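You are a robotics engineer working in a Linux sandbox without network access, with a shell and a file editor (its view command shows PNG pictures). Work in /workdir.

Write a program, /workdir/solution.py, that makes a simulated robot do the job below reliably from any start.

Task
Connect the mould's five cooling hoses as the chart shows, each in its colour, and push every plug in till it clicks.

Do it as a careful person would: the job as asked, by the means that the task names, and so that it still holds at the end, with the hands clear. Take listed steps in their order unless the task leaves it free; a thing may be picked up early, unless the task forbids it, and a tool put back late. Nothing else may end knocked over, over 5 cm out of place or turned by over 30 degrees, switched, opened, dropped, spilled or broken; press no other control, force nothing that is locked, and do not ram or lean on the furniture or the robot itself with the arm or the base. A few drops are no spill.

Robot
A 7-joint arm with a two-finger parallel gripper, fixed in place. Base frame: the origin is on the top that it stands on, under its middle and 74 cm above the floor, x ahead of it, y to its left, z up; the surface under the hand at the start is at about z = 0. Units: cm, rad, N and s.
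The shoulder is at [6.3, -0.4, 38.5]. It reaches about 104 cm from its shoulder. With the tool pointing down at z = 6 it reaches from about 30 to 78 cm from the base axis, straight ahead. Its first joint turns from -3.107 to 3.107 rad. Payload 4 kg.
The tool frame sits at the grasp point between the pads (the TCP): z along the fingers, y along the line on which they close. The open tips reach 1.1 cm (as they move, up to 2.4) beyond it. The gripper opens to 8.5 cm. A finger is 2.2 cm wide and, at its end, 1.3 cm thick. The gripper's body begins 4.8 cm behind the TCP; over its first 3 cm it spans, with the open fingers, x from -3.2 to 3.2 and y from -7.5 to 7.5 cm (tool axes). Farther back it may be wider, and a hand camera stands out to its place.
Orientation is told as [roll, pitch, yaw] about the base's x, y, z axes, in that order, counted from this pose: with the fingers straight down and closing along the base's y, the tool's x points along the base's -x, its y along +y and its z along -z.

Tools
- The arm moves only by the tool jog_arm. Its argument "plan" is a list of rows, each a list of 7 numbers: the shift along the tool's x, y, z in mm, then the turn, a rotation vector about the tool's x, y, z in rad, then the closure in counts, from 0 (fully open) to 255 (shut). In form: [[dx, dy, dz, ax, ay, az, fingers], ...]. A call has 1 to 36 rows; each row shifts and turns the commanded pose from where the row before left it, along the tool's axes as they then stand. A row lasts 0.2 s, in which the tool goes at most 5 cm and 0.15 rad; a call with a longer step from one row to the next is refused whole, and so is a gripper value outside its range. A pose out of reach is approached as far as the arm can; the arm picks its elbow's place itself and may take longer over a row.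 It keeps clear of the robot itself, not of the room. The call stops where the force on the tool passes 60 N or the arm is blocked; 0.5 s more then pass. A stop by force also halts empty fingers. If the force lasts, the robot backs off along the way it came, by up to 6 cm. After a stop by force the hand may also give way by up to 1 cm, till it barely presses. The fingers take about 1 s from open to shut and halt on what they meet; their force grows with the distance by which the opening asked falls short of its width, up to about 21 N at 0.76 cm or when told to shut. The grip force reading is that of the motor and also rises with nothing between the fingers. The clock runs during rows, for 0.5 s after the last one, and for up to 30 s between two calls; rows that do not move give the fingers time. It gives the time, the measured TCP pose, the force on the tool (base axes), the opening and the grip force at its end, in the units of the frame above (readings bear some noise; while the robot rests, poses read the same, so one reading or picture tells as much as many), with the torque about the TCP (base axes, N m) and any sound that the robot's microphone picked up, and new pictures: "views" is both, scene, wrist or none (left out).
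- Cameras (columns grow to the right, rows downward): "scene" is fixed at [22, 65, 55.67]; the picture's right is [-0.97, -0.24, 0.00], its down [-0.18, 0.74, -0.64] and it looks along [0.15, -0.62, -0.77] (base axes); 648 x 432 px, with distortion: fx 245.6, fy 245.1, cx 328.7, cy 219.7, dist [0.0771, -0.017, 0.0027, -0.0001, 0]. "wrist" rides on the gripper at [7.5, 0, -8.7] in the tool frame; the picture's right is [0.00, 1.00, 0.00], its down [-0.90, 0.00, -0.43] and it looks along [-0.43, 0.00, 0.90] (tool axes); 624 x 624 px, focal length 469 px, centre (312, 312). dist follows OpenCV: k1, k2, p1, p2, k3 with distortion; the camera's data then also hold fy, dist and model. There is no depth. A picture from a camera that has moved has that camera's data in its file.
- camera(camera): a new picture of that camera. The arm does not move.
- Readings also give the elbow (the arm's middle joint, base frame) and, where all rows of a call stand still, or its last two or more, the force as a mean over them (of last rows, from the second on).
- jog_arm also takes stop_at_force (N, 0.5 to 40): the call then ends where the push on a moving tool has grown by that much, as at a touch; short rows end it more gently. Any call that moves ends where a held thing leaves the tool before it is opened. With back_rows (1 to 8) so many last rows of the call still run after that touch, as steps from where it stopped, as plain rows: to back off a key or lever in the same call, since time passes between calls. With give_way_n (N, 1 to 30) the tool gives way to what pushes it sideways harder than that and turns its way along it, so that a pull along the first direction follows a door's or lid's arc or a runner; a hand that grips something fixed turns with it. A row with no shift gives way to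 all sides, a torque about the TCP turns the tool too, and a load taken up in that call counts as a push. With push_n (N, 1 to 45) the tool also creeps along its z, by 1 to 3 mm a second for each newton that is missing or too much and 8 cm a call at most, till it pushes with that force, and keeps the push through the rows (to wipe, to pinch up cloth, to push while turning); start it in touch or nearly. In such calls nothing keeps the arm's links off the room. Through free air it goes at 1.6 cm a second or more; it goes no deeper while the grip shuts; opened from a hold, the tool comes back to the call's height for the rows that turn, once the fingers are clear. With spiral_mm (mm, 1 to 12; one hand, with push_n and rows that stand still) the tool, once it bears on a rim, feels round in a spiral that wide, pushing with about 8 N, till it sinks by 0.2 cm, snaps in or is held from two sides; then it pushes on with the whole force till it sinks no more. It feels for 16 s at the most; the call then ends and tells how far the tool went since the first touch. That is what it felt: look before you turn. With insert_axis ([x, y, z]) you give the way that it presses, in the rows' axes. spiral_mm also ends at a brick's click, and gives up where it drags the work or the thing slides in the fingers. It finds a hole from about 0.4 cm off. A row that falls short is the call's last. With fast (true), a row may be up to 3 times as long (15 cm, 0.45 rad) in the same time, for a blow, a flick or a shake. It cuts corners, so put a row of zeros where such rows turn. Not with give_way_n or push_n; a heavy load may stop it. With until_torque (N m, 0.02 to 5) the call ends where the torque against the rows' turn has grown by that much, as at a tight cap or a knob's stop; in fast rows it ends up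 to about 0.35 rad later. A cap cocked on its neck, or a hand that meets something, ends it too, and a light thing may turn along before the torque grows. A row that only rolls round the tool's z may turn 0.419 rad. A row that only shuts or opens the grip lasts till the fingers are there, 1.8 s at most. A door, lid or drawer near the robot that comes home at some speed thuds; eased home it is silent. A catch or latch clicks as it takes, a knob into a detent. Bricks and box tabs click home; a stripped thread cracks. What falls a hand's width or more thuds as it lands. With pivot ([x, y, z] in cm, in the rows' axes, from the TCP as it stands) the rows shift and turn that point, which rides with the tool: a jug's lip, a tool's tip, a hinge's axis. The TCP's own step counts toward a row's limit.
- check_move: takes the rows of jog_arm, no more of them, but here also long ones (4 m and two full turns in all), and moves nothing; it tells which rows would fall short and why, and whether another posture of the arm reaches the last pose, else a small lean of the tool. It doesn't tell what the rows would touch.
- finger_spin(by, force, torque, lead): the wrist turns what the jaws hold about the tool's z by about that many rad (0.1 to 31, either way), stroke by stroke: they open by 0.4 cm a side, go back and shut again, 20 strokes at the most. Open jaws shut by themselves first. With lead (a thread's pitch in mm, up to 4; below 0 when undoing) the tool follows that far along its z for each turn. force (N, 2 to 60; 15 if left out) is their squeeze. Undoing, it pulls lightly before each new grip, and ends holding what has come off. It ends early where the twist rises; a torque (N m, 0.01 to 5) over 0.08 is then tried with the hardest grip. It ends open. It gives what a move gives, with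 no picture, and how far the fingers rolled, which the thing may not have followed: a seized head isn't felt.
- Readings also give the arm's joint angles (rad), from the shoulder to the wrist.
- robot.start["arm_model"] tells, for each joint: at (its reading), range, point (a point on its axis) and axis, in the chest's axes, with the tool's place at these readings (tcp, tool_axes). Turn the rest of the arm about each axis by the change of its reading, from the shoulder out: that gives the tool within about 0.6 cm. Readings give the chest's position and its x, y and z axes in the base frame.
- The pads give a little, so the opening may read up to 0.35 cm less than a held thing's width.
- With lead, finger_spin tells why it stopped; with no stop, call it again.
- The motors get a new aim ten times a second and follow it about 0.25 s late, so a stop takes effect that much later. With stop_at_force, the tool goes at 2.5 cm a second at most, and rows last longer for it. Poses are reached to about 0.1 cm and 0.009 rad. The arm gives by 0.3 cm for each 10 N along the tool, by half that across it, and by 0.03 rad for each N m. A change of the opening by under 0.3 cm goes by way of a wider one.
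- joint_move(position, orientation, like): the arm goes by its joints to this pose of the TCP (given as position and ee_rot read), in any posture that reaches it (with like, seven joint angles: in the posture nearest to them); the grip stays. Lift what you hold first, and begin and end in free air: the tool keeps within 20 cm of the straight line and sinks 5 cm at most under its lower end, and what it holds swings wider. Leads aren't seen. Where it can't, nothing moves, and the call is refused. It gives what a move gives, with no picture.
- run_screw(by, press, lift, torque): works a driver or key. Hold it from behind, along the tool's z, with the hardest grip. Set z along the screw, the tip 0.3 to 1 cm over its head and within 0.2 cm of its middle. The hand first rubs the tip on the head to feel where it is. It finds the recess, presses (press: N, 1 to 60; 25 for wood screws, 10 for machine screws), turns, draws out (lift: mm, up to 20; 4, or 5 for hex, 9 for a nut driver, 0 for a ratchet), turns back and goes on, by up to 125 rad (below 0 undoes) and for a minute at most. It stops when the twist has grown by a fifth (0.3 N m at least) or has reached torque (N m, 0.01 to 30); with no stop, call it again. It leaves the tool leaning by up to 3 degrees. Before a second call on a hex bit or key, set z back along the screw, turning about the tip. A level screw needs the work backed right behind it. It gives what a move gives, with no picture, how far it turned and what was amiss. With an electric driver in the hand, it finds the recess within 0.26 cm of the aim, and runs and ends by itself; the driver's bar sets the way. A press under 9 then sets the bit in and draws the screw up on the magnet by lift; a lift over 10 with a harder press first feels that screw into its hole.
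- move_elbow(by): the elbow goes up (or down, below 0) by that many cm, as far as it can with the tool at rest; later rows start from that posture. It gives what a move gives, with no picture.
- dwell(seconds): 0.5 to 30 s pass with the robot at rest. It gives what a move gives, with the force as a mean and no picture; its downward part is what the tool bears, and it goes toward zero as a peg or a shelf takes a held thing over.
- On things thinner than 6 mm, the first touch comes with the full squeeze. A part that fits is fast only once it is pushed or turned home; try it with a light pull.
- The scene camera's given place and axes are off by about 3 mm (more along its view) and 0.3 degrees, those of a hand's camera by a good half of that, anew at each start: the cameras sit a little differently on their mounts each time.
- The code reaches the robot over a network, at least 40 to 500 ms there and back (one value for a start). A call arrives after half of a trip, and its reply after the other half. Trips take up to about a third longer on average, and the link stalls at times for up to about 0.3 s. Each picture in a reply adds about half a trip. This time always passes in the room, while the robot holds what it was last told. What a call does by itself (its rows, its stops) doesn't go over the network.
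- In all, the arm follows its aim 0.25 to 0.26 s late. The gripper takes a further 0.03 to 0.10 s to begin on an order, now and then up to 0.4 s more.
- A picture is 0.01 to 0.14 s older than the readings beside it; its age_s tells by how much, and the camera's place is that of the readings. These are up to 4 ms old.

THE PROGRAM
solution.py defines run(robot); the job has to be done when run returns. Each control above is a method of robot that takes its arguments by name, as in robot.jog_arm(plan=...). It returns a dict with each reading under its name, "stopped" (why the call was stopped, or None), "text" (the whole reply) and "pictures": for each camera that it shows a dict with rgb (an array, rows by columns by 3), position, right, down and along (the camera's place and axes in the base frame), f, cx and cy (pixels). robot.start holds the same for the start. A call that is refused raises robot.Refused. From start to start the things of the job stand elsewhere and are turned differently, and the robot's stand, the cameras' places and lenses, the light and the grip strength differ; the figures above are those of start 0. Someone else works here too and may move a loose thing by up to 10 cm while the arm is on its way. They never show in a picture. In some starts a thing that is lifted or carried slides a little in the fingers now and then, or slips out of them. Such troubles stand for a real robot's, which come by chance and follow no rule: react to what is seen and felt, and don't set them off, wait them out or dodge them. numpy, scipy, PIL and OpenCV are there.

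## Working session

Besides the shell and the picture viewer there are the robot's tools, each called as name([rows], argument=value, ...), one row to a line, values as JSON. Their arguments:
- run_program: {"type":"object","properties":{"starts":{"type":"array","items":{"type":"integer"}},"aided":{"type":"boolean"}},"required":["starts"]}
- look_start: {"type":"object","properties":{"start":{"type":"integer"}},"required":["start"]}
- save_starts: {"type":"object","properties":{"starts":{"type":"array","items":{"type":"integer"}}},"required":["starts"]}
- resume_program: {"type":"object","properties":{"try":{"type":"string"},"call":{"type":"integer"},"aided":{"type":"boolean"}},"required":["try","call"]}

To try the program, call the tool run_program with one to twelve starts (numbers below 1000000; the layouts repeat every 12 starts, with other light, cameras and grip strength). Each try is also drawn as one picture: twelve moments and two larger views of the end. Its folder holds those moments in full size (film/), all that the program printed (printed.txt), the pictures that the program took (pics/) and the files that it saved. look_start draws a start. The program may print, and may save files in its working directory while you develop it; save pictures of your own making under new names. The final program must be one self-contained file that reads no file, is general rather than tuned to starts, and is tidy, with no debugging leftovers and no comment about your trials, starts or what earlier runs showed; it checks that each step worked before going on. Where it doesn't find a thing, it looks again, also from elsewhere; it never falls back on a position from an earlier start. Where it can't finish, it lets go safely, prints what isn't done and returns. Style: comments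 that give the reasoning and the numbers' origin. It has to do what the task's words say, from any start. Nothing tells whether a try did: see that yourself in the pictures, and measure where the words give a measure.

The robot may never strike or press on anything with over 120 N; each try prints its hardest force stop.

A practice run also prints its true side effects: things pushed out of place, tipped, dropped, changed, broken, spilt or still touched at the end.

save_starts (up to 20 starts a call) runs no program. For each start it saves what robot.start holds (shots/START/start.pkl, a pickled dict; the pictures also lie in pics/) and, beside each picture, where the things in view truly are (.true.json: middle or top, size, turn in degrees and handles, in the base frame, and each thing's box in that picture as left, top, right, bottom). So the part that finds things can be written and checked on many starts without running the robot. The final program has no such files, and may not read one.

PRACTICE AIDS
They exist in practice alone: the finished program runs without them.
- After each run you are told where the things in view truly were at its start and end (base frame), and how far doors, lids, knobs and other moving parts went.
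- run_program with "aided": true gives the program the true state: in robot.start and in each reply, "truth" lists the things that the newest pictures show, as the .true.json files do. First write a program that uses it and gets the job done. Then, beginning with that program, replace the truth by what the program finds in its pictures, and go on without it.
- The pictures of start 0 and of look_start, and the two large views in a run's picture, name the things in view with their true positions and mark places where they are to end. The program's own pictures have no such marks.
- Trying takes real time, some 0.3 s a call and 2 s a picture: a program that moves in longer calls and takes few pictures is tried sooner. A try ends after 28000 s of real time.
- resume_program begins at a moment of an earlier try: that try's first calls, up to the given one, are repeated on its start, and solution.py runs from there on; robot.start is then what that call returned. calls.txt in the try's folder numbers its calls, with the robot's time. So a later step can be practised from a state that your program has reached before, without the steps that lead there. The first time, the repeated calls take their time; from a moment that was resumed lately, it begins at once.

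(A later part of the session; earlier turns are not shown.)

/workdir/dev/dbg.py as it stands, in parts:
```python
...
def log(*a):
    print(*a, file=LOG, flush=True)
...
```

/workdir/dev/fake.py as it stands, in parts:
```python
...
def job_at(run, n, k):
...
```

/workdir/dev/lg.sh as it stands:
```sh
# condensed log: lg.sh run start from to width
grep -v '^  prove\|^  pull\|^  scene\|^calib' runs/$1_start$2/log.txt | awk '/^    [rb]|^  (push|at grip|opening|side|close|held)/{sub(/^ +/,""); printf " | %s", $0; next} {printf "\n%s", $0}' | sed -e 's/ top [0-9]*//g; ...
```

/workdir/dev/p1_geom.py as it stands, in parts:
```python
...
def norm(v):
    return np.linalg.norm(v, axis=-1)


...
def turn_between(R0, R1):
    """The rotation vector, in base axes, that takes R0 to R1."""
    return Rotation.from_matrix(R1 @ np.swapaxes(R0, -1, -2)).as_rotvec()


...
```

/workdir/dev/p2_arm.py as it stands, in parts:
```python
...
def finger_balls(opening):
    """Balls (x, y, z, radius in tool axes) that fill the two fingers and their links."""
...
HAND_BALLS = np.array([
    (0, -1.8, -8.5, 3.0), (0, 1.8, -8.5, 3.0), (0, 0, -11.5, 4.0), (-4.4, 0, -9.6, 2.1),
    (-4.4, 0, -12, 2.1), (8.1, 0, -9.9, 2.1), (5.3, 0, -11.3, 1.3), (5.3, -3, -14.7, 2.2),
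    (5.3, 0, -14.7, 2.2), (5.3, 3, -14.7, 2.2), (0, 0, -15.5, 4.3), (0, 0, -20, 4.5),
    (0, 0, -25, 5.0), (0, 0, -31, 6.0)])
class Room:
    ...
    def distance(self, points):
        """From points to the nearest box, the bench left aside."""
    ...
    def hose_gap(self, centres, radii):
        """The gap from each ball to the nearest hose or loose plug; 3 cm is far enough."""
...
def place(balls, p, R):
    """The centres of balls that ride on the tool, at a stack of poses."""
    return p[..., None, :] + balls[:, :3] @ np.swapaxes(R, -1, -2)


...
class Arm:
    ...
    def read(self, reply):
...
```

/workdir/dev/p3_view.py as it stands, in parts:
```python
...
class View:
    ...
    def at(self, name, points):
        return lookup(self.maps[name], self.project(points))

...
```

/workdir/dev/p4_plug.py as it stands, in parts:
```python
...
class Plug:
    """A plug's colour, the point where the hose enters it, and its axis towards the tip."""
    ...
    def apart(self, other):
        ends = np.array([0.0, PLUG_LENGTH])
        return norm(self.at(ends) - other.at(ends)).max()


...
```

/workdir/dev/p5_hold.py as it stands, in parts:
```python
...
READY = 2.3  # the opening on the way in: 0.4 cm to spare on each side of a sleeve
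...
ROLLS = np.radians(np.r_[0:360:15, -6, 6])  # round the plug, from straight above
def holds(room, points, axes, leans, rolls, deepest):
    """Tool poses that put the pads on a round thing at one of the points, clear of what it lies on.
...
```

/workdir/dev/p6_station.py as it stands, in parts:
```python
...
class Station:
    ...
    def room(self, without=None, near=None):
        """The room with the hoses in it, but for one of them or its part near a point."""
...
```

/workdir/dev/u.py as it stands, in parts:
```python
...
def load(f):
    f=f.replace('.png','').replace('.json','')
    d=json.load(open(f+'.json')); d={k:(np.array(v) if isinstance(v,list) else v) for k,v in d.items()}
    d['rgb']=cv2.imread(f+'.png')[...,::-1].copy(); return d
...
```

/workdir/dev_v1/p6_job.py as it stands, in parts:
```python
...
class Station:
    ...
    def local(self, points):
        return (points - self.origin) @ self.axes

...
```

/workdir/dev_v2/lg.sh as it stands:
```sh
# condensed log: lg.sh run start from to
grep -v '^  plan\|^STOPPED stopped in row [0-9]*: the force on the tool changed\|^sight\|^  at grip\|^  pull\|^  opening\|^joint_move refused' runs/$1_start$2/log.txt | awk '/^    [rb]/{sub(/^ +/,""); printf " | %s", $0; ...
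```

run_program(starts=[24,25,26,27,28,29,30,31,32,33,34,35])

```text
start 24: the program ran to its end; ended at 1188 s after 580 calls; force stops 0; side effects: none; picture: runs/029_start24/film.png
truly, at the start (base frame, cm): blue hose middle [38.4, 35.4, 0.8]; hose plug middle [61.6, 36.7, 0.8], turned 137.0 degrees; hose plug middle [16.4, 28.3, 1.5], turned -86.0 degrees; red hose middle [34.2, 33.9, 0.5]; hose plug middle [61.7, 32.8, 0.8], turned 160.0 degrees; hose plug middle [6.9, 36.7, 0.8], turned 174.0 degrees; blue hose middle [31.4, 28.6, 0.5]; hose plug middle [54.9, 28.8, 0.8], turned 7.0 degrees; hose plug middle [7.9, 28.9, 0.8], turned -7.0 degrees; black hose middle [36.4, 19.0, 0.5]; hose plug middle [51.9, 18.6, 0.8], turned 5.0 degrees; hose plug middle [20.9, 20.1, 0.8], turned -5.0 degrees; red hose middle [40.8, 21.1, 0.5]; hose plug middle [68.2, 17.8, 0.8], turned 143.0 degrees; hose plug middle [13.5, 24.3, 0.8], turned 180.0 degrees; hose chart middle [62.0, -6.5, 13.3], turned 178.0 degrees
truly, at the end (base frame, cm): blue hose middle [35.8, 12.8, 22.4]; hose plug middle [44.5, 13.8, 11.6], turned -131.0 degrees; hose plug middle [27.8, 13.8, 9.1], turned 169.0 degrees; red hose middle [32.3, 8.7, 24.0]; hose plug middle [44.5, 8.2, 11.6], turned -105.0 degrees; hose plug middle [22.2, 8.2, 9.1], turned 25.0 degrees; blue hose middle [38.4, 8.2, 21.8]; hose plug middle [50.5, 8.2, 11.6], turned -105.0 degrees; hose plug middle [27.8, 8.2, 9.1], turned -94.0 degrees; black hose middle [52.9, 14.3, 20.0]; hose plug middle [50.5, 13.8, 11.6], turned 76.0 degrees; hose plug middle [55.5, 13.8, 11.6], turned 15.0 degrees; red hose middle [38.5, 11.4, 22.2]; hose plug middle [55.5, 8.2, 11.6], turned -90.0 degrees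; hose plug middle [22.2, 13.8, 9.1], turned -25.0 degrees
Looking again: the plug lies too tight.

start 25: the program ran to its end; ended at 1136 s after 604 calls; force stops 0; side effects: none; picture: runs/029_start25/film.png
truly, at the start (base frame, cm): blue hose middle [23.8, 63.5, 0.5]; hose plug middle [42.3, 77.8, 0.8], turned -151.0 degrees; hose plug middle [5.2, 49.3, 0.8], turned -151.0 degrees; red hose middle [15.7, 47.2, 1.0]; hose plug middle [25.4, 72.5, 1.0], turned -101.0 degrees; hose plug middle [0.8, 24.4, 0.8], turned 46.0 degrees; blue hose middle [19.8, 58.1, 0.8]; hose plug middle [32.3, 78.0, 0.8], turned 38.0 degrees; hose plug middle [6.1, 39.2, 0.8], turned 47.0 degrees; black hose middle [26.1, 48.1, 0.5]; hose plug middle [36.1, 60.0, 0.8], turned 113.0 degrees; hose plug middle [15.9, 36.4, 0.8], turned 47.0 degrees; red hose middle [21.1, 48.5, 0.7]; hose plug middle [41.6, 66.7, 0.8], turned 47.0 degrees; hose plug middle [-0.9, 32.0, 0.8], turned 39.0 degrees
truly, at the end (base frame, cm): blue hose middle [26.2, 38.4, 22.4]; hose plug middle [32.3, 44.8, 11.6], turned 9.0 degrees; hose plug middle [20.5, 32.9, 9.1], turned 151.0 degrees; red hose middle [30.5, 38.4, 22.4]; hose plug middle [44.0, 48.6, 11.7], turned -31.0 degrees; hose plug middle [16.6, 29.0, 9.1], turned -151.0 degrees; blue hose middle [32.5, 37.0, 21.8]; hose plug middle [40.5, 45.0, 11.6], turned 85.0 degrees; hose plug middle [24.5, 29.0, 9.1], turned 151.0 degrees; black hose middle [38.5, 51.0, 20.1]; hose plug middle [36.6, 49.0, 11.6], turned -33.0 degrees; hose plug middle [40.1, 52.5, 11.6], turned -179.0 degrees; red hose middle [28.9, 32.2, 24.0]; hose plug middle [36.3, 40.8, 11.6], turned 69.0 degrees; hose plug middle [20.5,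 25.0, 9.1], turned 150.0 degrees
Looking again: the plug lies too tight.

start 26: the program ran to its end; ended at 1133 s after 595 calls; force stops 0; side effects: none; picture: runs/029_start26/film.png
truly, at the start (base frame, cm): blue hose middle [52.5, 45.8, 0.5]; hose plug middle [76.0, 46.8, 0.8], turned 178.0 degrees; hose plug middle [29.0, 45.2, 0.8], turned -167.0 degrees; red hose middle [56.5, 37.5, 0.5]; hose plug middle [83.6, 32.7, 0.8], turned 67.0 degrees; hose plug middle [29.3, 40.2, 0.8], turned 21.0 degrees; blue hose middle [45.4, 34.9, 0.7]; hose plug middle [68.5, 38.9, 0.8], turned -175.0 degrees; hose plug middle [22.3, 31.1, 0.8], turned -14.0 degrees; black hose middle [47.2, 29.4, 0.5]; hose plug middle [62.7, 29.3, 0.8], turned 0.0 degrees; hose plug middle [31.7, 29.4, 0.8], turned 1.0 degrees; red hose middle [55.9, 32.5, 0.7]; hose plug middle [83.3, 30.8, 0.8], turned 80.0 degrees; hose plug middle [28.7, 36.1, 0.8], turned 169.0 degrees; hose chart middle [89.0, 4.8, 13.3], turned -162.0 degrees
truly, at the end (base frame, cm): blue hose middle [49.0, 17.0, 21.7]; hose plug middle [60.5, 18.2, 11.6], turned -38.0 degrees; hose plug middle [37.8, 18.2, 9.1], turned 121.0 degrees; red hose middle [48.2, 20.3, 22.2]; hose plug middle [65.5, 18.2, 11.6], turned -77.0 degrees; hose plug middle [32.2, 23.8, 9.1], turned 1.0 degrees; blue hose middle [45.8, 23.5, 22.5]; hose plug middle [54.5, 23.9, 11.6], turned -83.0 degrees; hose plug middle [37.8, 23.8, 9.1], turned -134.0 degrees; black hose middle [63.2, 23.7, 20.1]; hose plug middle [60.5, 23.8, 11.6], turned -103.0 degrees; hose plug middle [65.5, 23.7, 11.6], turned 135.0 degrees; red hose middle [43.3, 18.9, 24.0]; hose plug middle [32.2, 18.2, 9.1], turned 30.0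 degrees; hose plug middle [54.5, 18.2, 11.6], turned 121.0 degrees
Looking again: the plug lies too tight.
Looking again: the plug lies too tight.

start 27: the program ran to its end; ended at 1031 s after 521 calls; force stops 0; side effects: none; picture: runs/029_start27/film.png
truly, at the start (base frame, cm): blue hose middle [28.1, 44.4, 0.5]; hose plug middle [44.6, 61.1, 0.8], turned -139.0 degrees; hose plug middle [11.3, 27.9, 0.8], turned -124.0 degrees; red hose middle [39.0, 48.6, 0.5]; hose plug middle [59.1, 67.5, 0.8], turned -151.0 degrees; hose plug middle [18.6, 30.2, 0.8], turned -135.0 degrees; blue hose middle [38.0, 29.4, 0.5]; hose plug middle [55.4, 45.2, 0.8], turned 58.0 degrees; hose plug middle [20.3, 13.9, 0.8], turned -87.0 degrees; black hose middle [46.3, 38.2, 1.0]; hose plug middle [54.8, 51.1, 0.8], turned 50.0 degrees; hose plug middle [36.4, 26.3, 0.9], turned -132.0 degrees; red hose middle [45.4, 43.7, 0.5]; hose plug middle [63.8, 64.1, 0.8], turned 123.0 degrees; hose plug middle [26.4, 23.8, 0.8], turned 61.0 degrees
truly, at the end (base frame, cm): blue hose middle [50.1, 25.5, 21.8]; hose plug middle [58.2, 34.4, 11.6], turned -60.0 degrees; hose plug middle [42.1, 18.4, 9.1], turned 73.0 degrees; red hose middle [45.3, 23.0, 24.0]; hose plug middle [38.2, 14.4, 9.1], turned 76.0 degrees; hose plug middle [54.0, 30.2, 11.6], turned -179.0 degrees; blue hose middle [43.7, 27.5, 22.3]; hose plug middle [50.0, 34.2, 11.6], turned 135.0 degrees; hose plug middle [38.2, 22.3, 9.1], turned 135.0 degrees; black hose middle [56.2, 40.5, 20.1]; hose plug middle [54.2, 38.4, 11.6], turned -20.0 degrees; hose plug middle [57.8, 41.9, 11.6], turned -179.0 degrees; red hose middle [48.1, 27.2, 22.2]; hose plug middle [61.7,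 37.9, 11.6], turned -45.0 degrees; hose plug middle [34.2, 18.4, 9.1], turned 81.0 degrees

start 28: the program ran to its end; ended at 953 s after 508 calls; force stops 0; side effects: none; picture: runs/029_start28/film.png
truly, at the start (base frame, cm): blue hose middle [19.0, 61.3, 0.5]; hose plug middle [35.5, 78.1, 0.8], turned -139.0 degrees; hose plug middle [2.3, 44.8, 0.8], turned -124.0 degrees; red hose middle [16.8, 53.9, 0.5]; hose plug middle [36.1, 73.5, 0.8], turned -146.0 degrees; hose plug middle [-2.8, 34.6, 0.8], turned -133.0 degrees; blue hose middle [29.4, 55.4, 0.8]; hose plug middle [48.2, 69.3, 0.8], turned 42.0 degrees; hose plug middle [9.8, 42.5, 0.8], turned 39.0 degrees; black hose middle [30.0, 52.9, 0.5]; hose plug middle [38.7, 65.7, 0.8], turned 61.0 degrees; hose plug middle [20.1, 40.9, 0.8], turned 46.0 degrees; red hose middle [26.9, 54.0, 0.5]; hose plug middle [45.1, 74.6, 0.8], turned 55.0 degrees; hose plug middle [8.5, 33.7, 0.8], turned 34.0 degrees
truly, at the end (base frame, cm): blue hose middle [35.7, 40.4, 21.8]; hose plug middle [44.0, 48.6, 11.6], turned 85.0 degrees; hose plug middle [28.0, 32.6, 9.1], turned 136.0 degrees; red hose middle [33.8, 34.5, 23.7]; hose plug middle [39.8, 44.3, 11.6], turned 13.0 degrees; hose plug middle [24.0, 28.6, 9.1], turned 165.0 degrees; blue hose middle [30.3, 42.0, 22.4]; hose plug middle [35.9, 48.3, 11.6], turned 29.0 degrees; hose plug middle [24.0, 36.5, 9.1], turned 165.0 degrees; black hose middle [42.1, 53.8, 20.1]; hose plug middle [43.7, 56.1, 11.6], turned -1.0 degrees; hose plug middle [40.1, 52.6, 11.6], turned 107.0 degrees; red hose middle [32.9, 43.0, 22.0]; hose plug middle [47.6, 52.1, 11.6], turned -24.0 degrees; hose plug middle [20.1, 32.6, 9.1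], turned -3.0 degrees

start 29: the program ran to its end; ended at 1151 s after 631 calls; force stops 0; side effects: none; picture: runs/029_start29/film.png
truly, at the start (base frame, cm): blue hose middle [26.7, 48.5, 0.5]; hose plug middle [43.1, 65.3, 0.8], turned -139.0 degrees; hose plug middle [10.0, 32.0, 0.8], turned -124.0 degrees; red hose middle [35.0, 39.4, 1.0]; hose plug middle [49.5, 62.7, 0.8], turned 52.0 degrees; hose plug middle [18.7, 17.4, 0.8], turned 48.0 degrees; blue hose middle [40.5, 42.3, 0.7]; hose plug middle [59.3, 56.1, 0.8], turned 87.0 degrees; hose plug middle [19.3, 32.6, 0.8], turned 18.0 degrees; black hose middle [41.0, 39.2, 1.0]; hose plug middle [51.2, 51.0, 0.8], turned 142.0 degrees; hose plug middle [30.8, 27.6, 0.8], turned -44.0 degrees; red hose middle [37.4, 41.2, 0.5]; hose plug middle [56.3, 61.0, 0.8], turned 87.0 degrees; hose plug middle [16.1, 23.9, 0.8], turned 28.0 degrees; hose chart middle [77.6, 39.8, 13.3], turned -117.0 degrees
truly, at the end (base frame, cm): blue hose middle [42.8, 25.8, 21.8]; hose plug middle [51.2, 34.4, 11.6], turned -60.0 degrees; hose plug middle [35.1, 18.4, 9.1], turned 78.0 degrees; red hose middle [39.6, 29.2, 22.1]; hose plug middle [27.2, 18.4, 9.1], turned 108.0 degrees; hose plug middle [54.6, 38.0, 11.6], turned 145.0 degrees; blue hose middle [35.6, 29.4, 22.2]; hose plug middle [42.9, 34.2, 11.7], turned -109.0 degrees; hose plug middle [31.1, 22.4, 9.1], turned -31.0 degrees; black hose middle [48.8, 40.5, 20.1]; hose plug middle [47.1, 38.4, 11.6], turned 79.0 degrees; hose plug middle [50.7, 41.9, 11.6], turned 107.0 degrees; red hose middle [34.9, 27.6, 21.3]; hose plug middle [31.1, 14.4, 9.2], turned 130.0 degrees; hose plug middle [46.9, 30.2, 11.6],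 turned 167.0 degrees
Looking again: the plug lies too tight.

start 30: the program ran to its end; ended at 1283 s after 574 calls; force stops 0; side effects: none; picture: runs/029_start30/film.png
truly, at the start (base frame, cm): blue hose middle [13.8, 48.6, 0.5]; hose plug middle [29.7, 65.9, 0.8], turned -137.0 degrees; hose plug middle [-2.4, 31.5, 0.8], turned -121.0 degrees; red hose middle [12.8, 43.4, 0.5]; hose plug middle [31.9, 63.2, 0.8], turned -150.0 degrees; hose plug middle [-6.7, 24.0, 0.8], turned -132.0 degrees; blue hose middle [17.0, 42.4, 0.5]; hose plug middle [33.5, 59.2, 0.8], turned 62.0 degrees; hose plug middle [0.2, 25.9, 0.8], turned -117.0 degrees; black hose middle [22.4, 41.2, 1.0]; hose plug middle [34.7, 50.4, 0.8], turned 37.0 degrees; hose plug middle [8.4, 34.7, 1.4], turned 137.0 degrees; red hose middle [24.8, 44.4, 0.5]; hose plug middle [42.5, 65.4, 0.8], turned -163.0 degrees; hose plug middle [7.0, 23.4, 0.8], turned -116.0 degrees
truly, at the end (base frame, cm): blue hose middle [26.2, 31.0, 22.4]; hose plug middle [32.3, 37.7, 11.6], turned -61.0 degrees; hose plug middle [20.5, 25.9, 9.1], turned 121.0 degrees; red hose middle [28.6, 25.1, 24.0]; hose plug middle [36.3, 33.7, 11.6], turned -1.0 degrees; hose plug middle [20.5, 18.0, 9.1], turned 136.0 degrees; blue hose middle [33.0, 29.2, 21.7]; hose plug middle [40.5, 37.9, 11.6], turned 19.0 degrees; hose plug middle [24.5, 21.9, 9.1], turned 150.0 degrees; black hose middle [38.7, 43.0, 20.2]; hose plug middle [40.2, 45.5, 11.8], turned -124.0 degrees; hose plug middle [36.5, 41.9, 11.6], turned -137.0 degrees; red hose middle [30.2, 31.1, 22.3]; hose plug middle [44.1, 41.5, 11.6], turned -60.0 degrees; hose plug middle [16.5, 22.0, 9.1], turned 89.0 degrees
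Looking again: the plug isn't where it was.
Looking again: the plug lies too tight.
Looking again: the plug lies too tight.

start 31: the program ran to its end; ended at 1168 s after 526 calls; force stops 0; side effects: none; picture: runs/029_start31/film.png
truly, at the start (base frame, cm): blue hose middle [23.3, 64.5, 0.5]; hose plug middle [40.4, 80.6, 0.8], turned -142.0 degrees; hose plug middle [5.9, 48.7, 0.8], turned -122.0 degrees; red hose middle [18.7, 47.5, 0.9]; hose plug middle [41.6, 61.4, 1.1], turned 170.0 degrees; hose plug middle [0.0, 27.7, 0.8], turned -42.0 degrees; blue hose middle [20.5, 51.3, 0.8]; hose plug middle [37.6, 67.2, 0.8], turned 64.0 degrees; hose plug middle [1.5, 37.7, 0.8], turned 61.0 degrees; black hose middle [26.5, 47.5, 0.5]; hose plug middle [37.0, 58.8, 0.8], turned -89.0 degrees; hose plug middle [15.7, 36.3, 0.8], turned 46.0 degrees; red hose middle [23.8, 47.9, 0.5]; hose plug middle [41.3, 69.2, 0.8], turned 93.0 degrees; hose plug middle [6.0, 26.9, 0.8], turned 11.0 degrees
truly, at the end (base frame, cm): blue hose middle [36.3, 40.0, 21.8]; hose plug middle [44.1, 48.6, 11.6], turned 15.0 degrees; hose plug middle [28.0, 32.5, 9.1], turned 166.0 degrees; red hose middle [33.7, 42.8, 22.2]; hose plug middle [47.6, 52.1, 11.6], turned 89.0 degrees; hose plug middle [20.1, 32.6, 9.1], turned 151.0 degrees; blue hose middle [30.6, 41.3, 22.3]; hose plug middle [35.9, 48.3, 11.6], turned -25.0 degrees; hose plug middle [24.1, 36.5, 9.1], turned 158.0 degrees; black hose middle [42.0, 54.4, 20.1]; hose plug middle [40.1, 52.6, 11.6], turned -61.0 degrees; hose plug middle [43.7, 56.0, 11.6], turned -179.0 degrees; red hose middle [31.8, 36.0, 24.0]; hose plug middle [39.8, 44.4, 11.6], turned 134.0 degrees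; hose plug middle [24.0, 28.6, 9.1], turned 150.0 degrees

start 32: the program ran to its end; ended at 941 s after 502 calls; force stops 0; side effects: none; picture: runs/029_start32/film.png
truly, at the start (base frame, cm): blue hose middle [53.8, -23.5, 0.5]; hose plug middle [69.5, -40.8, 0.8], turned 123.0 degrees; hose plug middle [39.9, -4.7, 0.8], turned 125.0 degrees; red hose middle [42.0, -13.3, 0.7]; hose plug middle [64.9, -27.7, 0.8], turned 157.0 degrees; hose plug middle [23.5, 6.6, 0.8], turned -157.0 degrees; blue hose middle [36.6, -13.9, 0.5]; hose plug middle [54.4, -29.4, 0.8], turned 134.0 degrees; hose plug middle [19.1, 1.8, 0.8], turned 151.0 degrees; black hose middle [36.9, -22.7, 0.9]; hose plug middle [46.1, -35.2, 0.8], turned -59.0 degrees; hose plug middle [26.9, -10.9, 0.9], turned 133.0 degrees; red hose middle [36.7, -21.1, 0.5]; hose plug middle [57.4, -38.8, 0.8], turned 119.0 degrees; hose plug middle [14.6, -4.9, 0.8], turned 173.0 degrees
truly, at the end (base frame, cm): blue hose middle [29.2, -32.4, 21.8]; hose plug middle [38.0, -40.5, 11.6], turned -165.0 degrees; hose plug middle [21.9, -24.5, 9.1], turned 42.0 degrees; red hose middle [24.7, -28.2, 24.0]; hose plug middle [33.7, -36.3, 11.6], turned -165.0 degrees; hose plug middle [17.9, -20.5, 9.1], turned -29.0 degrees; blue hose middle [31.0, -26.2, 22.4]; hose plug middle [37.7, -32.3, 11.6], turned -150.0 degrees; hose plug middle [25.9, -20.5, 9.1], turned 47.0 degrees; black hose middle [44.1, -37.9, 20.0]; hose plug middle [42.0, -36.5, 11.6], turned 33.0 degrees; hose plug middle [45.5, -40.1, 11.6], turned -30.0 degrees; red hose middle [31.2, -29.8, 22.3]; hose plug middle [41.5, -44.0, 11.6], turned -135.0 degrees; hose plug middle [22.0, -16.5, 9.3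], turned -74.0 degrees

start 33: the program ran to its end; ended at 1090 s after 624 calls; force stops 1, the hardest at 60 N; side effects: none; picture: runs/029_start33/film.png
truly, at the start (base frame, cm): blue hose middle [61.3, -32.3, 0.5]; hose plug middle [79.1, -47.7, 0.8], turned 134.0 degrees; hose plug middle [43.8, -16.6, 0.8], turned 151.0 degrees; red hose middle [46.8, -21.4, 0.5]; hose plug middle [65.6, -41.4, 0.8], turned 118.0 degrees; hose plug middle [28.4, -1.0, 0.8], turned 136.0 degrees; blue hose middle [41.9, -30.3, 0.5]; hose plug middle [61.5, -43.2, 0.8], turned 142.0 degrees; hose plug middle [22.4, -17.1, 0.8], turned 159.0 degrees; black hose middle [48.2, -43.7, 0.5]; hose plug middle [39.1, -31.1, 0.8], turned -59.0 degrees; red hose middle [48.6, -30.6, 0.5]; hose plug middle [69.6, -48.4, 0.8], turned 125.0 degrees; hose plug middle [28.0, -12.4, 0.8], turned 142.0 degrees; hose chart middle [31.5, -72.8, 13.3], turned 138.0 degrees
truly, at the end (base frame, cm): blue hose middle [35.9, -36.4, 22.2]; hose plug middle [29.4, -31.1, 9.1], turned -145.0 degrees; hose plug middle [41.2, -42.9, 11.6], turned 75.0 degrees; red hose middle [34.7, -40.7, 22.3]; hose plug middle [45.1, -54.7, 11.6], turned -135.0 degrees; hose plug middle [25.5, -27.1, 9.1], turned -15.0 degrees; blue hose middle [32.7, -43.6, 21.7]; hose plug middle [41.6, -51.1, 11.6], turned -74.0 degrees; hose plug middle [25.5, -35.1, 9.1], turned 60.0 degrees; black hose middle [50.2, -42.5, 0.5]; hose plug middle [58.0, -55.8, 0.8], turned -139.0 degrees; hose plug middle [41.8, -29.9, 0.8], turned 60.0 degrees; red hose middle [28.9, -39.2, 24.0]; hose plug middle [37.3, -46.9, 11.6], turned -16.0 degrees; hose plug middle [21.5, -31.1, 9.1], turned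 45.0 degrees
Looking again: the hose is caught.
Looking again: the plug has slipped out of the fingers.
Looking again: the hose is caught.
Looking again: something is in the fingers' way.
Looking again: the hose is caught.
Looking again: a black hose is trapped.
Looking again: a black hose is trapped.
Giving up: a black hose is trapped.
Not done: the black hose from 4 to 1.

start 34: the program ran to its end; ended at 936 s after 471 calls; force stops 0; side effects: none; picture: runs/029_start34/film.png
truly, at the start (base frame, cm): blue hose middle [61.9, 25.0, 0.5]; hose plug middle [85.4, 25.2, 0.8], turned 176.0 degrees; hose plug middle [38.4, 25.2, 0.8], turned -169.0 degrees; red hose middle [43.7, 22.2, 0.5]; hose plug middle [71.2, 21.9, 0.8], turned 166.0 degrees; hose plug middle [16.2, 23.1, 0.8], turned -179.0 degrees; blue hose middle [47.0, 18.0, 0.5]; hose plug middle [70.5, 18.2, 0.8], turned 176.0 degrees; hose plug middle [23.5, 18.2, 0.8], turned -170.0 degrees; black hose middle [59.5, 13.1, 0.5]; hose plug middle [74.9, 14.7, 0.8], turned 9.0 degrees; hose plug middle [44.0, 12.4, 0.8], turned -2.0 degrees; red hose middle [49.5, 11.2, 0.5]; hose plug middle [76.9, 12.8, 0.8], turned 166.0 degrees; hose plug middle [22.0, 11.1, 0.8], turned 176.0 degrees
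truly, at the end (base frame, cm): blue hose middle [46.3, 4.8, 22.2]; hose plug middle [37.8, 3.9, 9.1], turned -74.0 degrees; hose plug middle [54.5, 3.8, 11.6], turned 121.0 degrees; red hose middle [42.5, -1.8, 24.0]; hose plug middle [54.5, -1.8, 11.6], turned -106.0 degrees; hose plug middle [32.2, -1.8, 9.1], turned 30.0 degrees; blue hose middle [48.7, -2.5, 21.8]; hose plug middle [60.5, -1.8, 11.6], turned -107.0 degrees; hose plug middle [37.8, -1.8, 9.1], turned 101.0 degrees; black hose middle [63.4, 3.7, 20.2]; hose plug middle [60.5, 3.8, 11.6], turned -33.0 degrees; hose plug middle [65.5, 3.9, 11.6], turned 53.0 degrees; red hose middle [48.9, 0.4, 22.2]; hose plug middle [65.5, -1.8, 11.6], turned -34.0 degrees; hose plug middle [32.2, 3.8, 9.1], turned 110.0 degrees

start 35: the program ran to its end; ended at 959 s after 479 calls; force stops 0; side effects: none; picture: runs/029_start35/film.png
truly, at the start (base frame, cm): blue hose middle [56.6, -10.0, 0.5]; hose plug middle [33.0, -10.0, 0.8], turned -4.0 degrees; hose plug middle [80.1, -10.4, 0.8], turned 10.0 degrees; red hose middle [52.4, 3.2, 0.5]; hose plug middle [24.9, 3.4, 0.8], turned -25.0 degrees; hose plug middle [79.8, 3.8, 0.8], turned -3.0 degrees; blue hose middle [46.1, 7.3, 5.9]; hose plug middle [60.5, -7.6, 0.9], turned 57.0 degrees; black hose middle [53.4, 6.4, 0.5]; hose plug middle [37.9, 7.1, 0.8], turned 179.0 degrees; hose plug middle [68.9, 5.5, 0.8], turned 176.0 degrees; red hose middle [45.3, -1.2, 0.5]; hose plug middle [18.6, -6.8, 0.8], turned 2.0 degrees; hose plug middle [72.6, 0.2, 0.8], turned 4.0 degrees; hose chart middle [37.5, 36.7, 13.3], turned 5.0 degrees
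truly, at the end (base frame, cm): blue hose middle [56.4, 17.5, 21.8]; hose plug middle [44.5, 16.8, 11.6], turned 84.0 degrees; hose plug middle [67.2, 16.8, 9.1], turned -75.0 degrees; red hose middle [62.5, 16.6, 24.0]; hose plug middle [50.5, 16.8, 11.6], turned 75.0 degrees; hose plug middle [72.8, 16.7, 9.1], turned -151.0 degrees; blue hose middle [59.5, 11.7, 22.4]; hose plug middle [50.5, 11.2, 11.6], turned 15.0 degrees; hose plug middle [67.2, 11.2, 9.1], turned 46.0 degrees; black hose middle [41.7, 11.1, 20.1]; hose plug middle [44.5, 11.1, 11.6], turned 124.0 degrees; hose plug middle [39.5, 11.2, 11.6], turned -44.0 degrees; red hose middle [56.4, 14.4, 22.3]; hose plug middle [39.5, 16.7, 11.6], turned 149.0 degrees; hose plug middle [72.8, 11.2, 9.1], turned -90.0 degrees
```

```bash
cd /workdir; cp -r dev dev_v3; cat > dev/sm.sh <<'E'
# one line per try: sm.sh run
for d in /workdir/runs/$1_start*; do echo -n "${d##*start}: "; awk '/^CONNECT/{printf " %s/%s:", $4, $10} /^  push/{printf "%s", ($2==9?"p":$2==20?"P":"X"); if ($0 ~ /snap/) printf "!"} /^  regrip/{printf "R"} /^SHIFT/{printf " shift-%s", $2} /^HEARD/{printf "<%s>", $2} /^STOPPED/{printf "<S>"} /^TROUBLE/{printf "(T)"}' $d/log.txt; echo; done
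E
sh dev/sm.sh 029; sh dev/lg.sh 029 33 18 40 420 | grep -v '^survey'; grep -A9 'CONNECT red . C' runs/029_start32/log.txt | cut -c1-150
```

```text
24:  3/45:pP! shift-blue B/45:pP! 5/45:pP! D/45:pP! 2/12:pP! C/35:pP! A/55:(T) shift-blue 6/45:pP! A/45:pP! shift-black 1/45:pP! 4/45:pP!
25:  D/45:pP! 5/25:pP! B/45:pP! shift-blue 3/35:pP! shift-red C/45:pP! 2/25:(T) shift-red 2/25:pppPX! A/45:pP! 6/35:pppP! shift-black 1/45:pP! 4/45:pP!
26:  B/45:pP! 3/45:pP! 5/45:pP! D/35:(T) shift-red D/45:pP! 2/35:pppP! C/35:pP! shift-blue A/35:pP! 6/35:(T) shift-blue 6/35:pP! shift-black 1/45:ppppP! 4/45:pP!
27:  3/45:pP! B/35:pP! 5/45:pP! shift-red D/45:pP! 2/45:pP! C/35:pP! A/35:pPX! shift-blue 6/35:pP! shift-black 1/45:pP! 4/45:pP!
28:  D/45:pP! 5/45:ppP! B/45:pP! 3/35:pP! 2/35:pP! C/45:pP! A/45:pP! shift-blue 6/45:ppP! 1/12:pP! shift-black 4/45:pP!
29:  3/45:pP! B/45:pP! 5/45:pP! D/35:pP! shift-red shift-red shift-red C/35:(T) C/45:pP! shift-red 2/25:pppP! A/45:pP! 6/25:pppPX! shift-black 1/45:pP! 4/45:pP!
30:  B/45:(T) B/45:pP! 3/45:ppP!<thud> D/55:pP! 5/45:ppP! 2/45:ppP! C/25:(T) shift-red C/25:pP! 1/45:pP! shift-black 4/45:pP! A/45:(T) 6/45:pP! A/45:pP!
31: <S> B/45:pP! 3/35:pP! D/45:pP! shift-red shift-red 5/45:pP! C/45:pP! 2/35:pP! A/35:pP! 6/45:pP! shift-black 1/45:ppp<S>PXRPX! 4/45:pP!
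32:  5/45:ppP! D/45:pP! 3/45:ppP! B/35:pP! 2/45:pP! C/25:pppppP! 6/45:pP! A/45:pP! shift-black 1/45:pP! 4/45:pP!
33:  B/25:pP! 3/35:pP! D/45:pP! 5/35:pP! 2/45:pP! C/25:pP! 6/45:pP! A/45:pP! shift-black<S>(T) 1/0:(T) 1/25:(T) shift-black(T) shift-black(T)(T)(T)
34:  3/45:pP! B/45:pP! 5/45:ppP! D/45:pP! C/35:pP! shift-red 2/45:pP! 4/45:pP! 1/45:pP! 6/45:pP! A/45:pP!
35:  shift-blue B/45:pP! 3/45:pP! 5/25:pP! D/35:pP! C/35:pP! 2/35:pP! A/45:pP! 6/12:pP! shift-black 1/45:pP! 4/45:pP!
CONNECT blue 1 A price 1.4 risk 0.0 lean 45 | close score 0.94 moved [0.14 -0.04 -0.12] [-0.02 0.01 0.02] | at grip [0.01 -0.01 0.02] None | opening 1.43 | side 90 fall 0 | held score 0.87 moved [-0.06 0.1 0.21] [0.01 0. -0.01] | push 9 [-0.12 0.01 -0.81] False | push 20 [-0.17 -0.08 -1.7 ] snap True
 shift black price 0.4 1.9 turn -0 rise 5 [-12.16 9.42 2.72] -> [-16.19 19.55 3.03]
SHIFT black | at grip [0.04 -0.09 0.02] None
STOPPED STOP1 | opening 0.62
TROUBLE the hose is caught
CONNECT black 1 1 price 6.6 risk 4.1 lean 0 | close score 0.83 moved [0.13 -0.03 0.05] [-0. -0.01 0.02] | at grip [0.01 0.03 -0.02] None | opening 1.47 | side 120 fall 52 | held score 0.01 moved [1.74 0.05 0.06] [-0. 0.01 -0.02] 
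TROUBLE the plug has slipped out of the fingers
CONNECT black 1 1 price 6.3 risk 4.1 lean 25 | close score 0.70 moved [0.19 -0.02 -0.01] [-0.03 0. 0.06] | at grip [-0.01 0.04 -0.07] None | opening 1.49
TROUBLE the hose is caught
 shift black price 0.4 2.2 turn 7 rise 5 [-15.25 10.17 2.67] -> [-19.53 18.77 2.91]
SHIFT black | at grip [0.24 -0.03 -1.44] STOP7 
TROUBLE something is in the fingers' way
 shift black price 0.4 4.0 turn 9 rise 5 [-14.42 10.11 2.66] -> [-18.66 18.48 3.03]
SHIFT black | at grip [-0.05 0.04 -0.02] None | opening 1.44
TROUBLE the hose is caught
TROUBLE a black hose is trapped
CONNECT red 1 C price 3.7 risk 2.1 lean 25
  close score 0.93 moved [ 0.01  0.02 -0.02] [ 0.   -0.01 -0.01] 
  at grip [-0.03  0.02 -0.02] None
  opening 1.48
  side 90 fall -10
  held score 0.81 moved [ 0.17  0.02 -0.  ] [ 0.03 -0.   -0.08] 
  push 9 [ 0.06  0.05 -0.07]  True
  push 9 [-0.18 -0.08 -0.09]  True
  push 9 [ 0.27  0.31 -0.34]  True
  push 9 [-0.33 -0.3  -0.06]  True
```

```bash
cd /workdir; grep -A14 'CONNECT red . C' runs/029_start32/log.txt | tail -4 | cut -c1-120; grep -h STOPPED runs/029_start3[13]/log.txt | cut -c1-220; echo; sh dev/lg.sh 029 31 1 3 300;  sh dev/lg.sh 029 31 1 60 900 | grep 'black . 1 '; echo; sh dev/lg.sh 029 30 2 9 500; for n in 24 25 26 27 28 29 30 31 32 34 35; do echo -n "$n "; awk '/snap/{gsub(/[][]/," "); z=$5} /^  pull/{gsub(/[][]/," "); printf "%.1f/%.1f ", z, $4}' runs/029_start$n/log.txt; echo; done
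```

```text
  push 20 [ 0.22  0.27 -1.31] snap True
  pull [ 0.22  0.27 -1.31]  stopped in row 4: the force on the tool changed by as much as was asked; the commanded pose 
  scene 11 t 545
  scene 12 t 550
STOPPED stopped in row 2: the arm was blocked (arm near the robot's body); the commanded pose is now the measured one at 1.0
STOPPED stopped in row 25: the held thing left the tool; the commanded pose is now the measured one at 1026.9
STOPPED stopped in row 1: the force on the tool passed its limit at 60 N (the readings are from after the stop); the commanded pose is now the measured one at 680.7


STOPPED STOP2 
survey 1 7 views t 62 | red 0.19 [-45 14 1] 0.90 [8 8 1] 0.85 | red 0.14 [-42 9 1] 0.86 [13 14 1] 0.86 | blue 0.19 [9 15 1] 0.88 [-37 20 1] 0.88 | blue 0.15 [-26 24 1] 0.86 [20 22 1] 0.91 | black 0.29 [-28 9 1] 0.63 [3 9 1] 0.55
CONNECT black 0 1 price 2.4 risk 0.6 lean 45 | close score 0.87 moved [0.34 -0.04 -0.69] [-0.05 0. 0.04] | at grip [0.07 -0.02 -0.03] None | opening 1.4 | side 135 fall 52 | held score 0.47 moved [0.09 0.09 0.27] [0. -0.02 -0. ] | push 9 [0.09 -0.02 0.2 ] True | push 9 [0.25 0.05 0.2 ] True | push 9 [-0.21 0.03 -0.55] False

no way to look from [-26. 33. 44.]
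survey 1 6 views t 52 | red 0.16 [-33 11 1] 0.80 [21 15 1] 0.91 | red 0.23 [-43 21 1] 0.66 [12 21 1] 0.89 | blue 0.18 [-36 17 1] 0.91 [10 17 1] 0.86 | blue 0.23 shown 0.96 [13 25 1] 0.90 [-34 22 2] 0.77 | black 0.23 [-24 18 1] 0.75 [5 10 1] 0.82
CONNECT blue 1 B price 3.4 risk 0.3 lean 45 | close score 0.87 moved [-0.8 1.36 0.82] [-0.06 0.07 0.05] 
TROUBLE the plug isn't where it was
no way to look from [-26. 33. 44.]
survey 2 3 views t 112 | red 0.20 shown 0.97 [12 21 1] 0.91 [-42 20 2] 0.80 | red 0.20 [-33 11 1] 0.74 [21 15 1] 0.91 | blue 0.24 [10 17 1] 0.87 [-36 17 1] 0.62 | blue 0.18 [-34 23 1] 0.77 [13 25 1] 0.91 | black 0.20 [5 10 1] 0.82 [-24 18 1] 0.79
CONNECT blue 1 B price 5.2 risk 0.9 lean 45 | close score 0.91 moved [-0.3 0.12 0.26] [-0.09 0.04 0.08] | at grip [-0. -0.03 -0.05] None | opening 1.49 | side 105 fall 34 | held score 0.86 moved [0.13 0.09 0.08] [0.01 -0. -0.01] | push 9 [0. -0.09 -0.76] False | push 20 [0.11 -0.15 -1.57] snap True
no way to look from [-26. 33. 44.]
24 -1.4/-1.4 -1.4/-1.4 -1.4/-1.4 -1.4/-1.4 -1.4/-1.4 -1.4/-1.4 -1.4/-1.4 -1.4/-1.4 -1.4/-1.4 -1.4/-1.4 
25 -1.4/-1.4 -1.4/-1.4 -1.4/-1.4 -1.4/-1.4 -1.4/-1.4 -1.3/-1.3 -1.4/-1.4 -1.4/-1.4 -1.4/-1.4 -1.4/-1.4 
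26 -1.5/-1.5 -1.5/-1.5 -1.6/-1.6 -1.5/-1.5 -1.7/-1.7 -2.1/-2.1 -1.5/-1.5 -1.5/-1.5 -1.5/-1.5 -1.5/-1.5 
27 -1.5/-1.5 -1.4/-1.4 -1.4/-1.4 -1.4/-1.4 -1.5/-1.5 -1.4/-1.4 -1.5/-1.5 -1.5/-1.5 -1.5/-1.5 -1.4/-1.4 
28 -1.5/-1.4 -1.3/-1.3 -1.5/-1.5 -1.4/-1.4 -1.5/-1.5 -1.4/-1.4 -1.4/-1.4 -1.5/-1.5 -1.4/-1.4 -1.4/-1.5 
29 -1.4/-1.4 -1.4/-1.4 -1.5/-1.4 -1.4/-1.4 -1.4/-1.4 -1.4/-1.4 -1.4/-1.4 -1.3/-1.3 -1.5/-1.5 -1.4/-1.4 
30 -1.6/-1.6 -1.4/-1.4 -2.1/-2.1 -1.4/-1.4 -1.4/-1.4 -1.4/-1.4 -1.4/-1.4 -1.4/-1.4 -1.5/-1.5 -1.4/-1.4 
31 -1.4/-1.4 -1.4/-1.4 -1.4/-1.4 -1.5/-1.5 -1.5/-1.5 -1.5/-1.5 -1.4/-1.4 -1.4/-1.4 -1.5/-1.5 -1.4/-1.4 
32 -1.5/-1.5 -1.6/-1.6 -1.4/-1.4 -1.4/-1.4 -1.5/-1.5 -1.3/-1.3 -1.6/-1.6 -1.7/-1.7 -1.5/-1.5 -1.4/-1.4 
34 -1.4/-1.4 -1.4/-1.4 -1.4/-1.4 -1.4/-1.4 -1.4/-1.4 -1.4/-1.4 -1.4/-1.4 -1.4/-1.4 -1.5/-1.5 -1.4/-1.4 
35 -1.5/-1.5 -1.4/-1.4 -1.4/-1.4 -1.4/-1.4 -1.3/-1.3 -1.4/-1.3 -1.4/-1.4 -1.4/-1.4 -1.4/-1.4 -1.4/-1.4 
```

```bash
cd /workdir/dev; cat > t18.py <<'E'
exec(open('/workdir/dev/fake.py').read())
import sys, re
run = int(sys.argv[1])
for d in sorted(glob.glob('/workdir/runs/%03d_start*' % run)):
    n = int(d.split('start')[1]); k = s = 0
    for l in open(d + '/log.txt'):
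        if l.startswith('survey'): s = int(l.split()[1])
        if l.startswith(('  close', '  held')): k += 1; last = l
        if l.startswith('CONNECT'): c = l.split()
        if 'too tight' in l:
            job = job_at(run, n, s); st = job.station; D = pickle.load(open(d + '/close%02d.pkl' % k, 'rb'))
            before, seen = Plug(**D['before']), Plug(**D['seen'])
            hose = min(st.hoses, key=lambda h: min(p.apart(before) for p in h.plugs)); room = st.room(hose, before.at(2.7))
            print(n, c[1:4], c[-1], last.strip()[6:], st.local(seen.at(2.7)))
            for plug in before, seen:
                p, R, _, lean, depth = holds(room, plug.at(2.2)[None], plug.axis[None], [np.radians(float(c[-1]))], ROLLS, 0.7)
                far = norm(turn_between(D['R'], R)) if len(R) else np.zeros(0)
                fingers = finger_balls(READY); between = np.array([(x, y, z, 0.5) for x in (-0.5, 0.5) for y in (-0.6, 0.6) for z in (0.7, 1.7)])
                balls = np.r_[between, fingers, HAND_BALLS]; pads = balls[:, 3] < 0.7
                centres = place(balls, p[:, None] - np.array((0.0, 1.2, 3.0, 7.0))[:, None] * R[:, None, :, 2], R[:, None])
                hard = (np.minimum(room.distance(centres) + 0.45 * pads, centres[..., 2] + 0.9 * pads) - balls[:, 3]).min((1, 2))
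                soft = room.hose_gap(centres, balls[:, 3]).min(1)
                print('    ', *['| turn %.2f hard %.2f pinch %.2f brush %.1f depth %.2f' % (far[i], hard[i], soft[i, pads].min(), soft[i, ~pads].min(), depth[i]) for i in np.argsort(far)[:2]])
E
OMP_NUM_THREADS=1 python t18.py 29; grep -B12 -A3 thud ../runs/029_start30/log.txt | cut -c1-140; grep -A16 'CONNECT black 0 1' ../runs/029_start31/log.txt | tail -9 | cut -c1-120
```

```text
24 ['blue', '1', 'A'] 55 score 0.68 moved [-0.02  0.02  0.06] [ 0.   -0.01 -0.  ] [-25.6    5.91   2.21]
     | turn 0.01 hard 0.74 pinch 0.86 brush -0.2 depth 0.70
    
25 ['red', '1', '2'] 25 score 0.91 moved [-0.02 -0.07  0.05] [ 0.01 -0.01 -0.02] [14.16 21.02  0.86]
     | turn 0.00 hard 1.23 pinch 0.18 brush 2.6 depth 0.36 | turn 0.16 hard 1.17 pinch -0.29 brush 2.0 depth 0.70
     | turn 0.03 hard 1.24 pinch 0.18 brush 2.6 depth 0.25 | turn 0.16 hard 1.15 pinch -0.33 brush 2.0 depth 0.63
26 ['red', '1', 'D'] 35 score 0.90 moved [0.05 0.02 0.05] [-0.   -0.01  0.  ] [30.33 10.96  0.72]
     | turn 0.01 hard 1.01 pinch 1.51 brush 1.4 depth 0.35 | turn 0.10 hard -1.30 pinch 1.55 brush 1.5 depth 0.60
     | turn 0.01 hard 1.02 pinch 1.57 brush 1.5 depth 0.34 | turn 0.10 hard -1.27 pinch 1.61 brush 1.5 depth 0.59
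26 ['blue', '1', '6'] 35 score 0.94 moved [ 0.1   0.02 -0.05] [-0.02 -0.    0.03] [11.14  9.79  1.11]
     | turn 0.00 hard 0.35 pinch 3.00 brush 2.8 depth 0.52 | turn 0.15 hard -0.63 pinch 3.00 brush 2.5 depth 0.70
     | turn 0.03 hard 0.21 pinch 3.00 brush 3.0 depth 0.65 | turn 0.16 hard -0.66 pinch 3.00 brush 3.0 depth 0.70
29 ['red', '1', 'C'] 35 score 0.57 moved [ 0.36 -0.67  1.37] [ 0.07 -0.13 -0.14] [-21.57   7.46   1.71]
     | turn 0.01 hard 1.58 pinch 0.48 brush 2.1 depth 0.70 | turn 0.26 hard 1.76 pinch 0.31 brush 1.4 depth 0.70
     | turn 0.44 hard 1.13 pinch -0.58 brush 0.1 depth 0.55 | turn 0.68 hard 0.37 pinch -0.88 brush -0.3 depth 0.54
30 ['red', '1', 'C'] 25 score 0.92 moved [-0.01 -0.04  0.03] [ 0.   -0.01 -0.01] [-29.91  10.4    0.74]
     | turn 0.01 hard 0.68 pinch 3.00 brush 3.0 depth 0.38 | turn 0.11 hard -0.07 pinch 3.00 brush 2.3 depth 0.64
     | turn 0.01 hard 0.64 pinch 3.00 brush 3.0 depth 0.35 | turn 0.11 hard -0.11 pinch 3.00 brush 2.3 depth 0.60
30 ['blue', '0', 'A'] 45 score 0.88 moved [-0.48  1.01  0.82] [ 0.01 -0.05 -0.02] [-34.25  22.96   0.75]
     | turn 0.00 hard 1.54 pinch 3.00 brush 3.0 depth 0.70 | turn 0.26 hard 1.97 pinch 3.00 brush 3.0 depth 0.70
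     | turn 0.42 hard 1.24 pinch 3.00 brush 3.0 depth 0.36 | turn 0.53 hard 1.17 pinch 3.00 brush 3.0 depth 0.62
CONNECT blue 1 3 price 1.8 risk 0.2 lean 45
  close score 0.90 moved [-0.02  0.05 -0.06] [-0.01 -0.01  0.01] 
  at grip [-0.06  0.06 -0.01] None
  opening 1.5
  side 90 fall -180
  held score 0.64 moved [-0.04  0.11  0.06] [-0.  0.  0.] 
  push 9 [-0.02  0.01 -0.04]  True
  push 9 [ 0.12 -0.22 -0.78]  False
  push 20 [ 0.12 -0.22 -1.45] snap True
  pull [ 0.11 -0.21 -1.45]  stopped in row 5: the force on the tool changed by as much as was asked; the commanded pose now lies on the row'
  scene 4 t 274
  scene 5 t 279
HEARD thud at 284.1
no way to look from [-26.  33.  44.]
survey 4 3 views t 304 cpu 30
    red 0.19 [-43  21   2] 0.85 [12 21  1] 0.89 top 2
  push 9 [-0.21  0.03 -0.55]  False
STOPPED stopped in row 25: the held thing left the tool; the commanded pose is now the measured one at 1026.9
  push 20 [-1.25  0.13 -3.21]  True
  push 32 [-1.43  0.35 -3.49]  True
  regrip 1.5
  push 20 [ 0.05 -0.01 -1.1 ]  True
  push 32 [ 0.01  0.   -1.51] snap True
  pull [-0.04 -0.04 -1.49]  stopped in row 8: the force on the tool changed by as much as was asked; the commanded pose 
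  scene 17 t 1050
```

```bash
cd /workdir; ls; ls dev; wc -l dev/p*.py
```

```text
__pycache__
dev
dev_v1
dev_v2
dev_v3
pics
runs
shots
solution.py
start0
v
base0.py
dbg.py
e1.py
e2.py
e3.py
e4.py
e5.py
e6.py
e7.py
e8.py
ed.py
exp.py
fake.py
kin.py
lg.sh
mk.sh
mont.py
o.py
off.py
p1_geom.py
p2_arm.py
p3_view.py
p4_plug.py
p5_hold.py
p6_station.py
p7_plan.py
p8_job.py
sm.sh
st.py
station.pkl
t1.py
t10.py
t11.py
t12.py
t13.py
t14.py
t15.py
t16.py
t17.py
t18.py
t2.py
t3.py
t4.py
t5.py
t6.py
t7.py
t8.py
t9.py
u.py
  112 dev/p1_geom.py
  378 dev/p2_arm.py
  215 dev/p3_view.py
  381 dev/p4_plug.py
   71 dev/p5_hold.py
  163 dev/p6_station.py
  284 dev/p7_plan.py
  232 dev/p8_job.py
 1836 total
```

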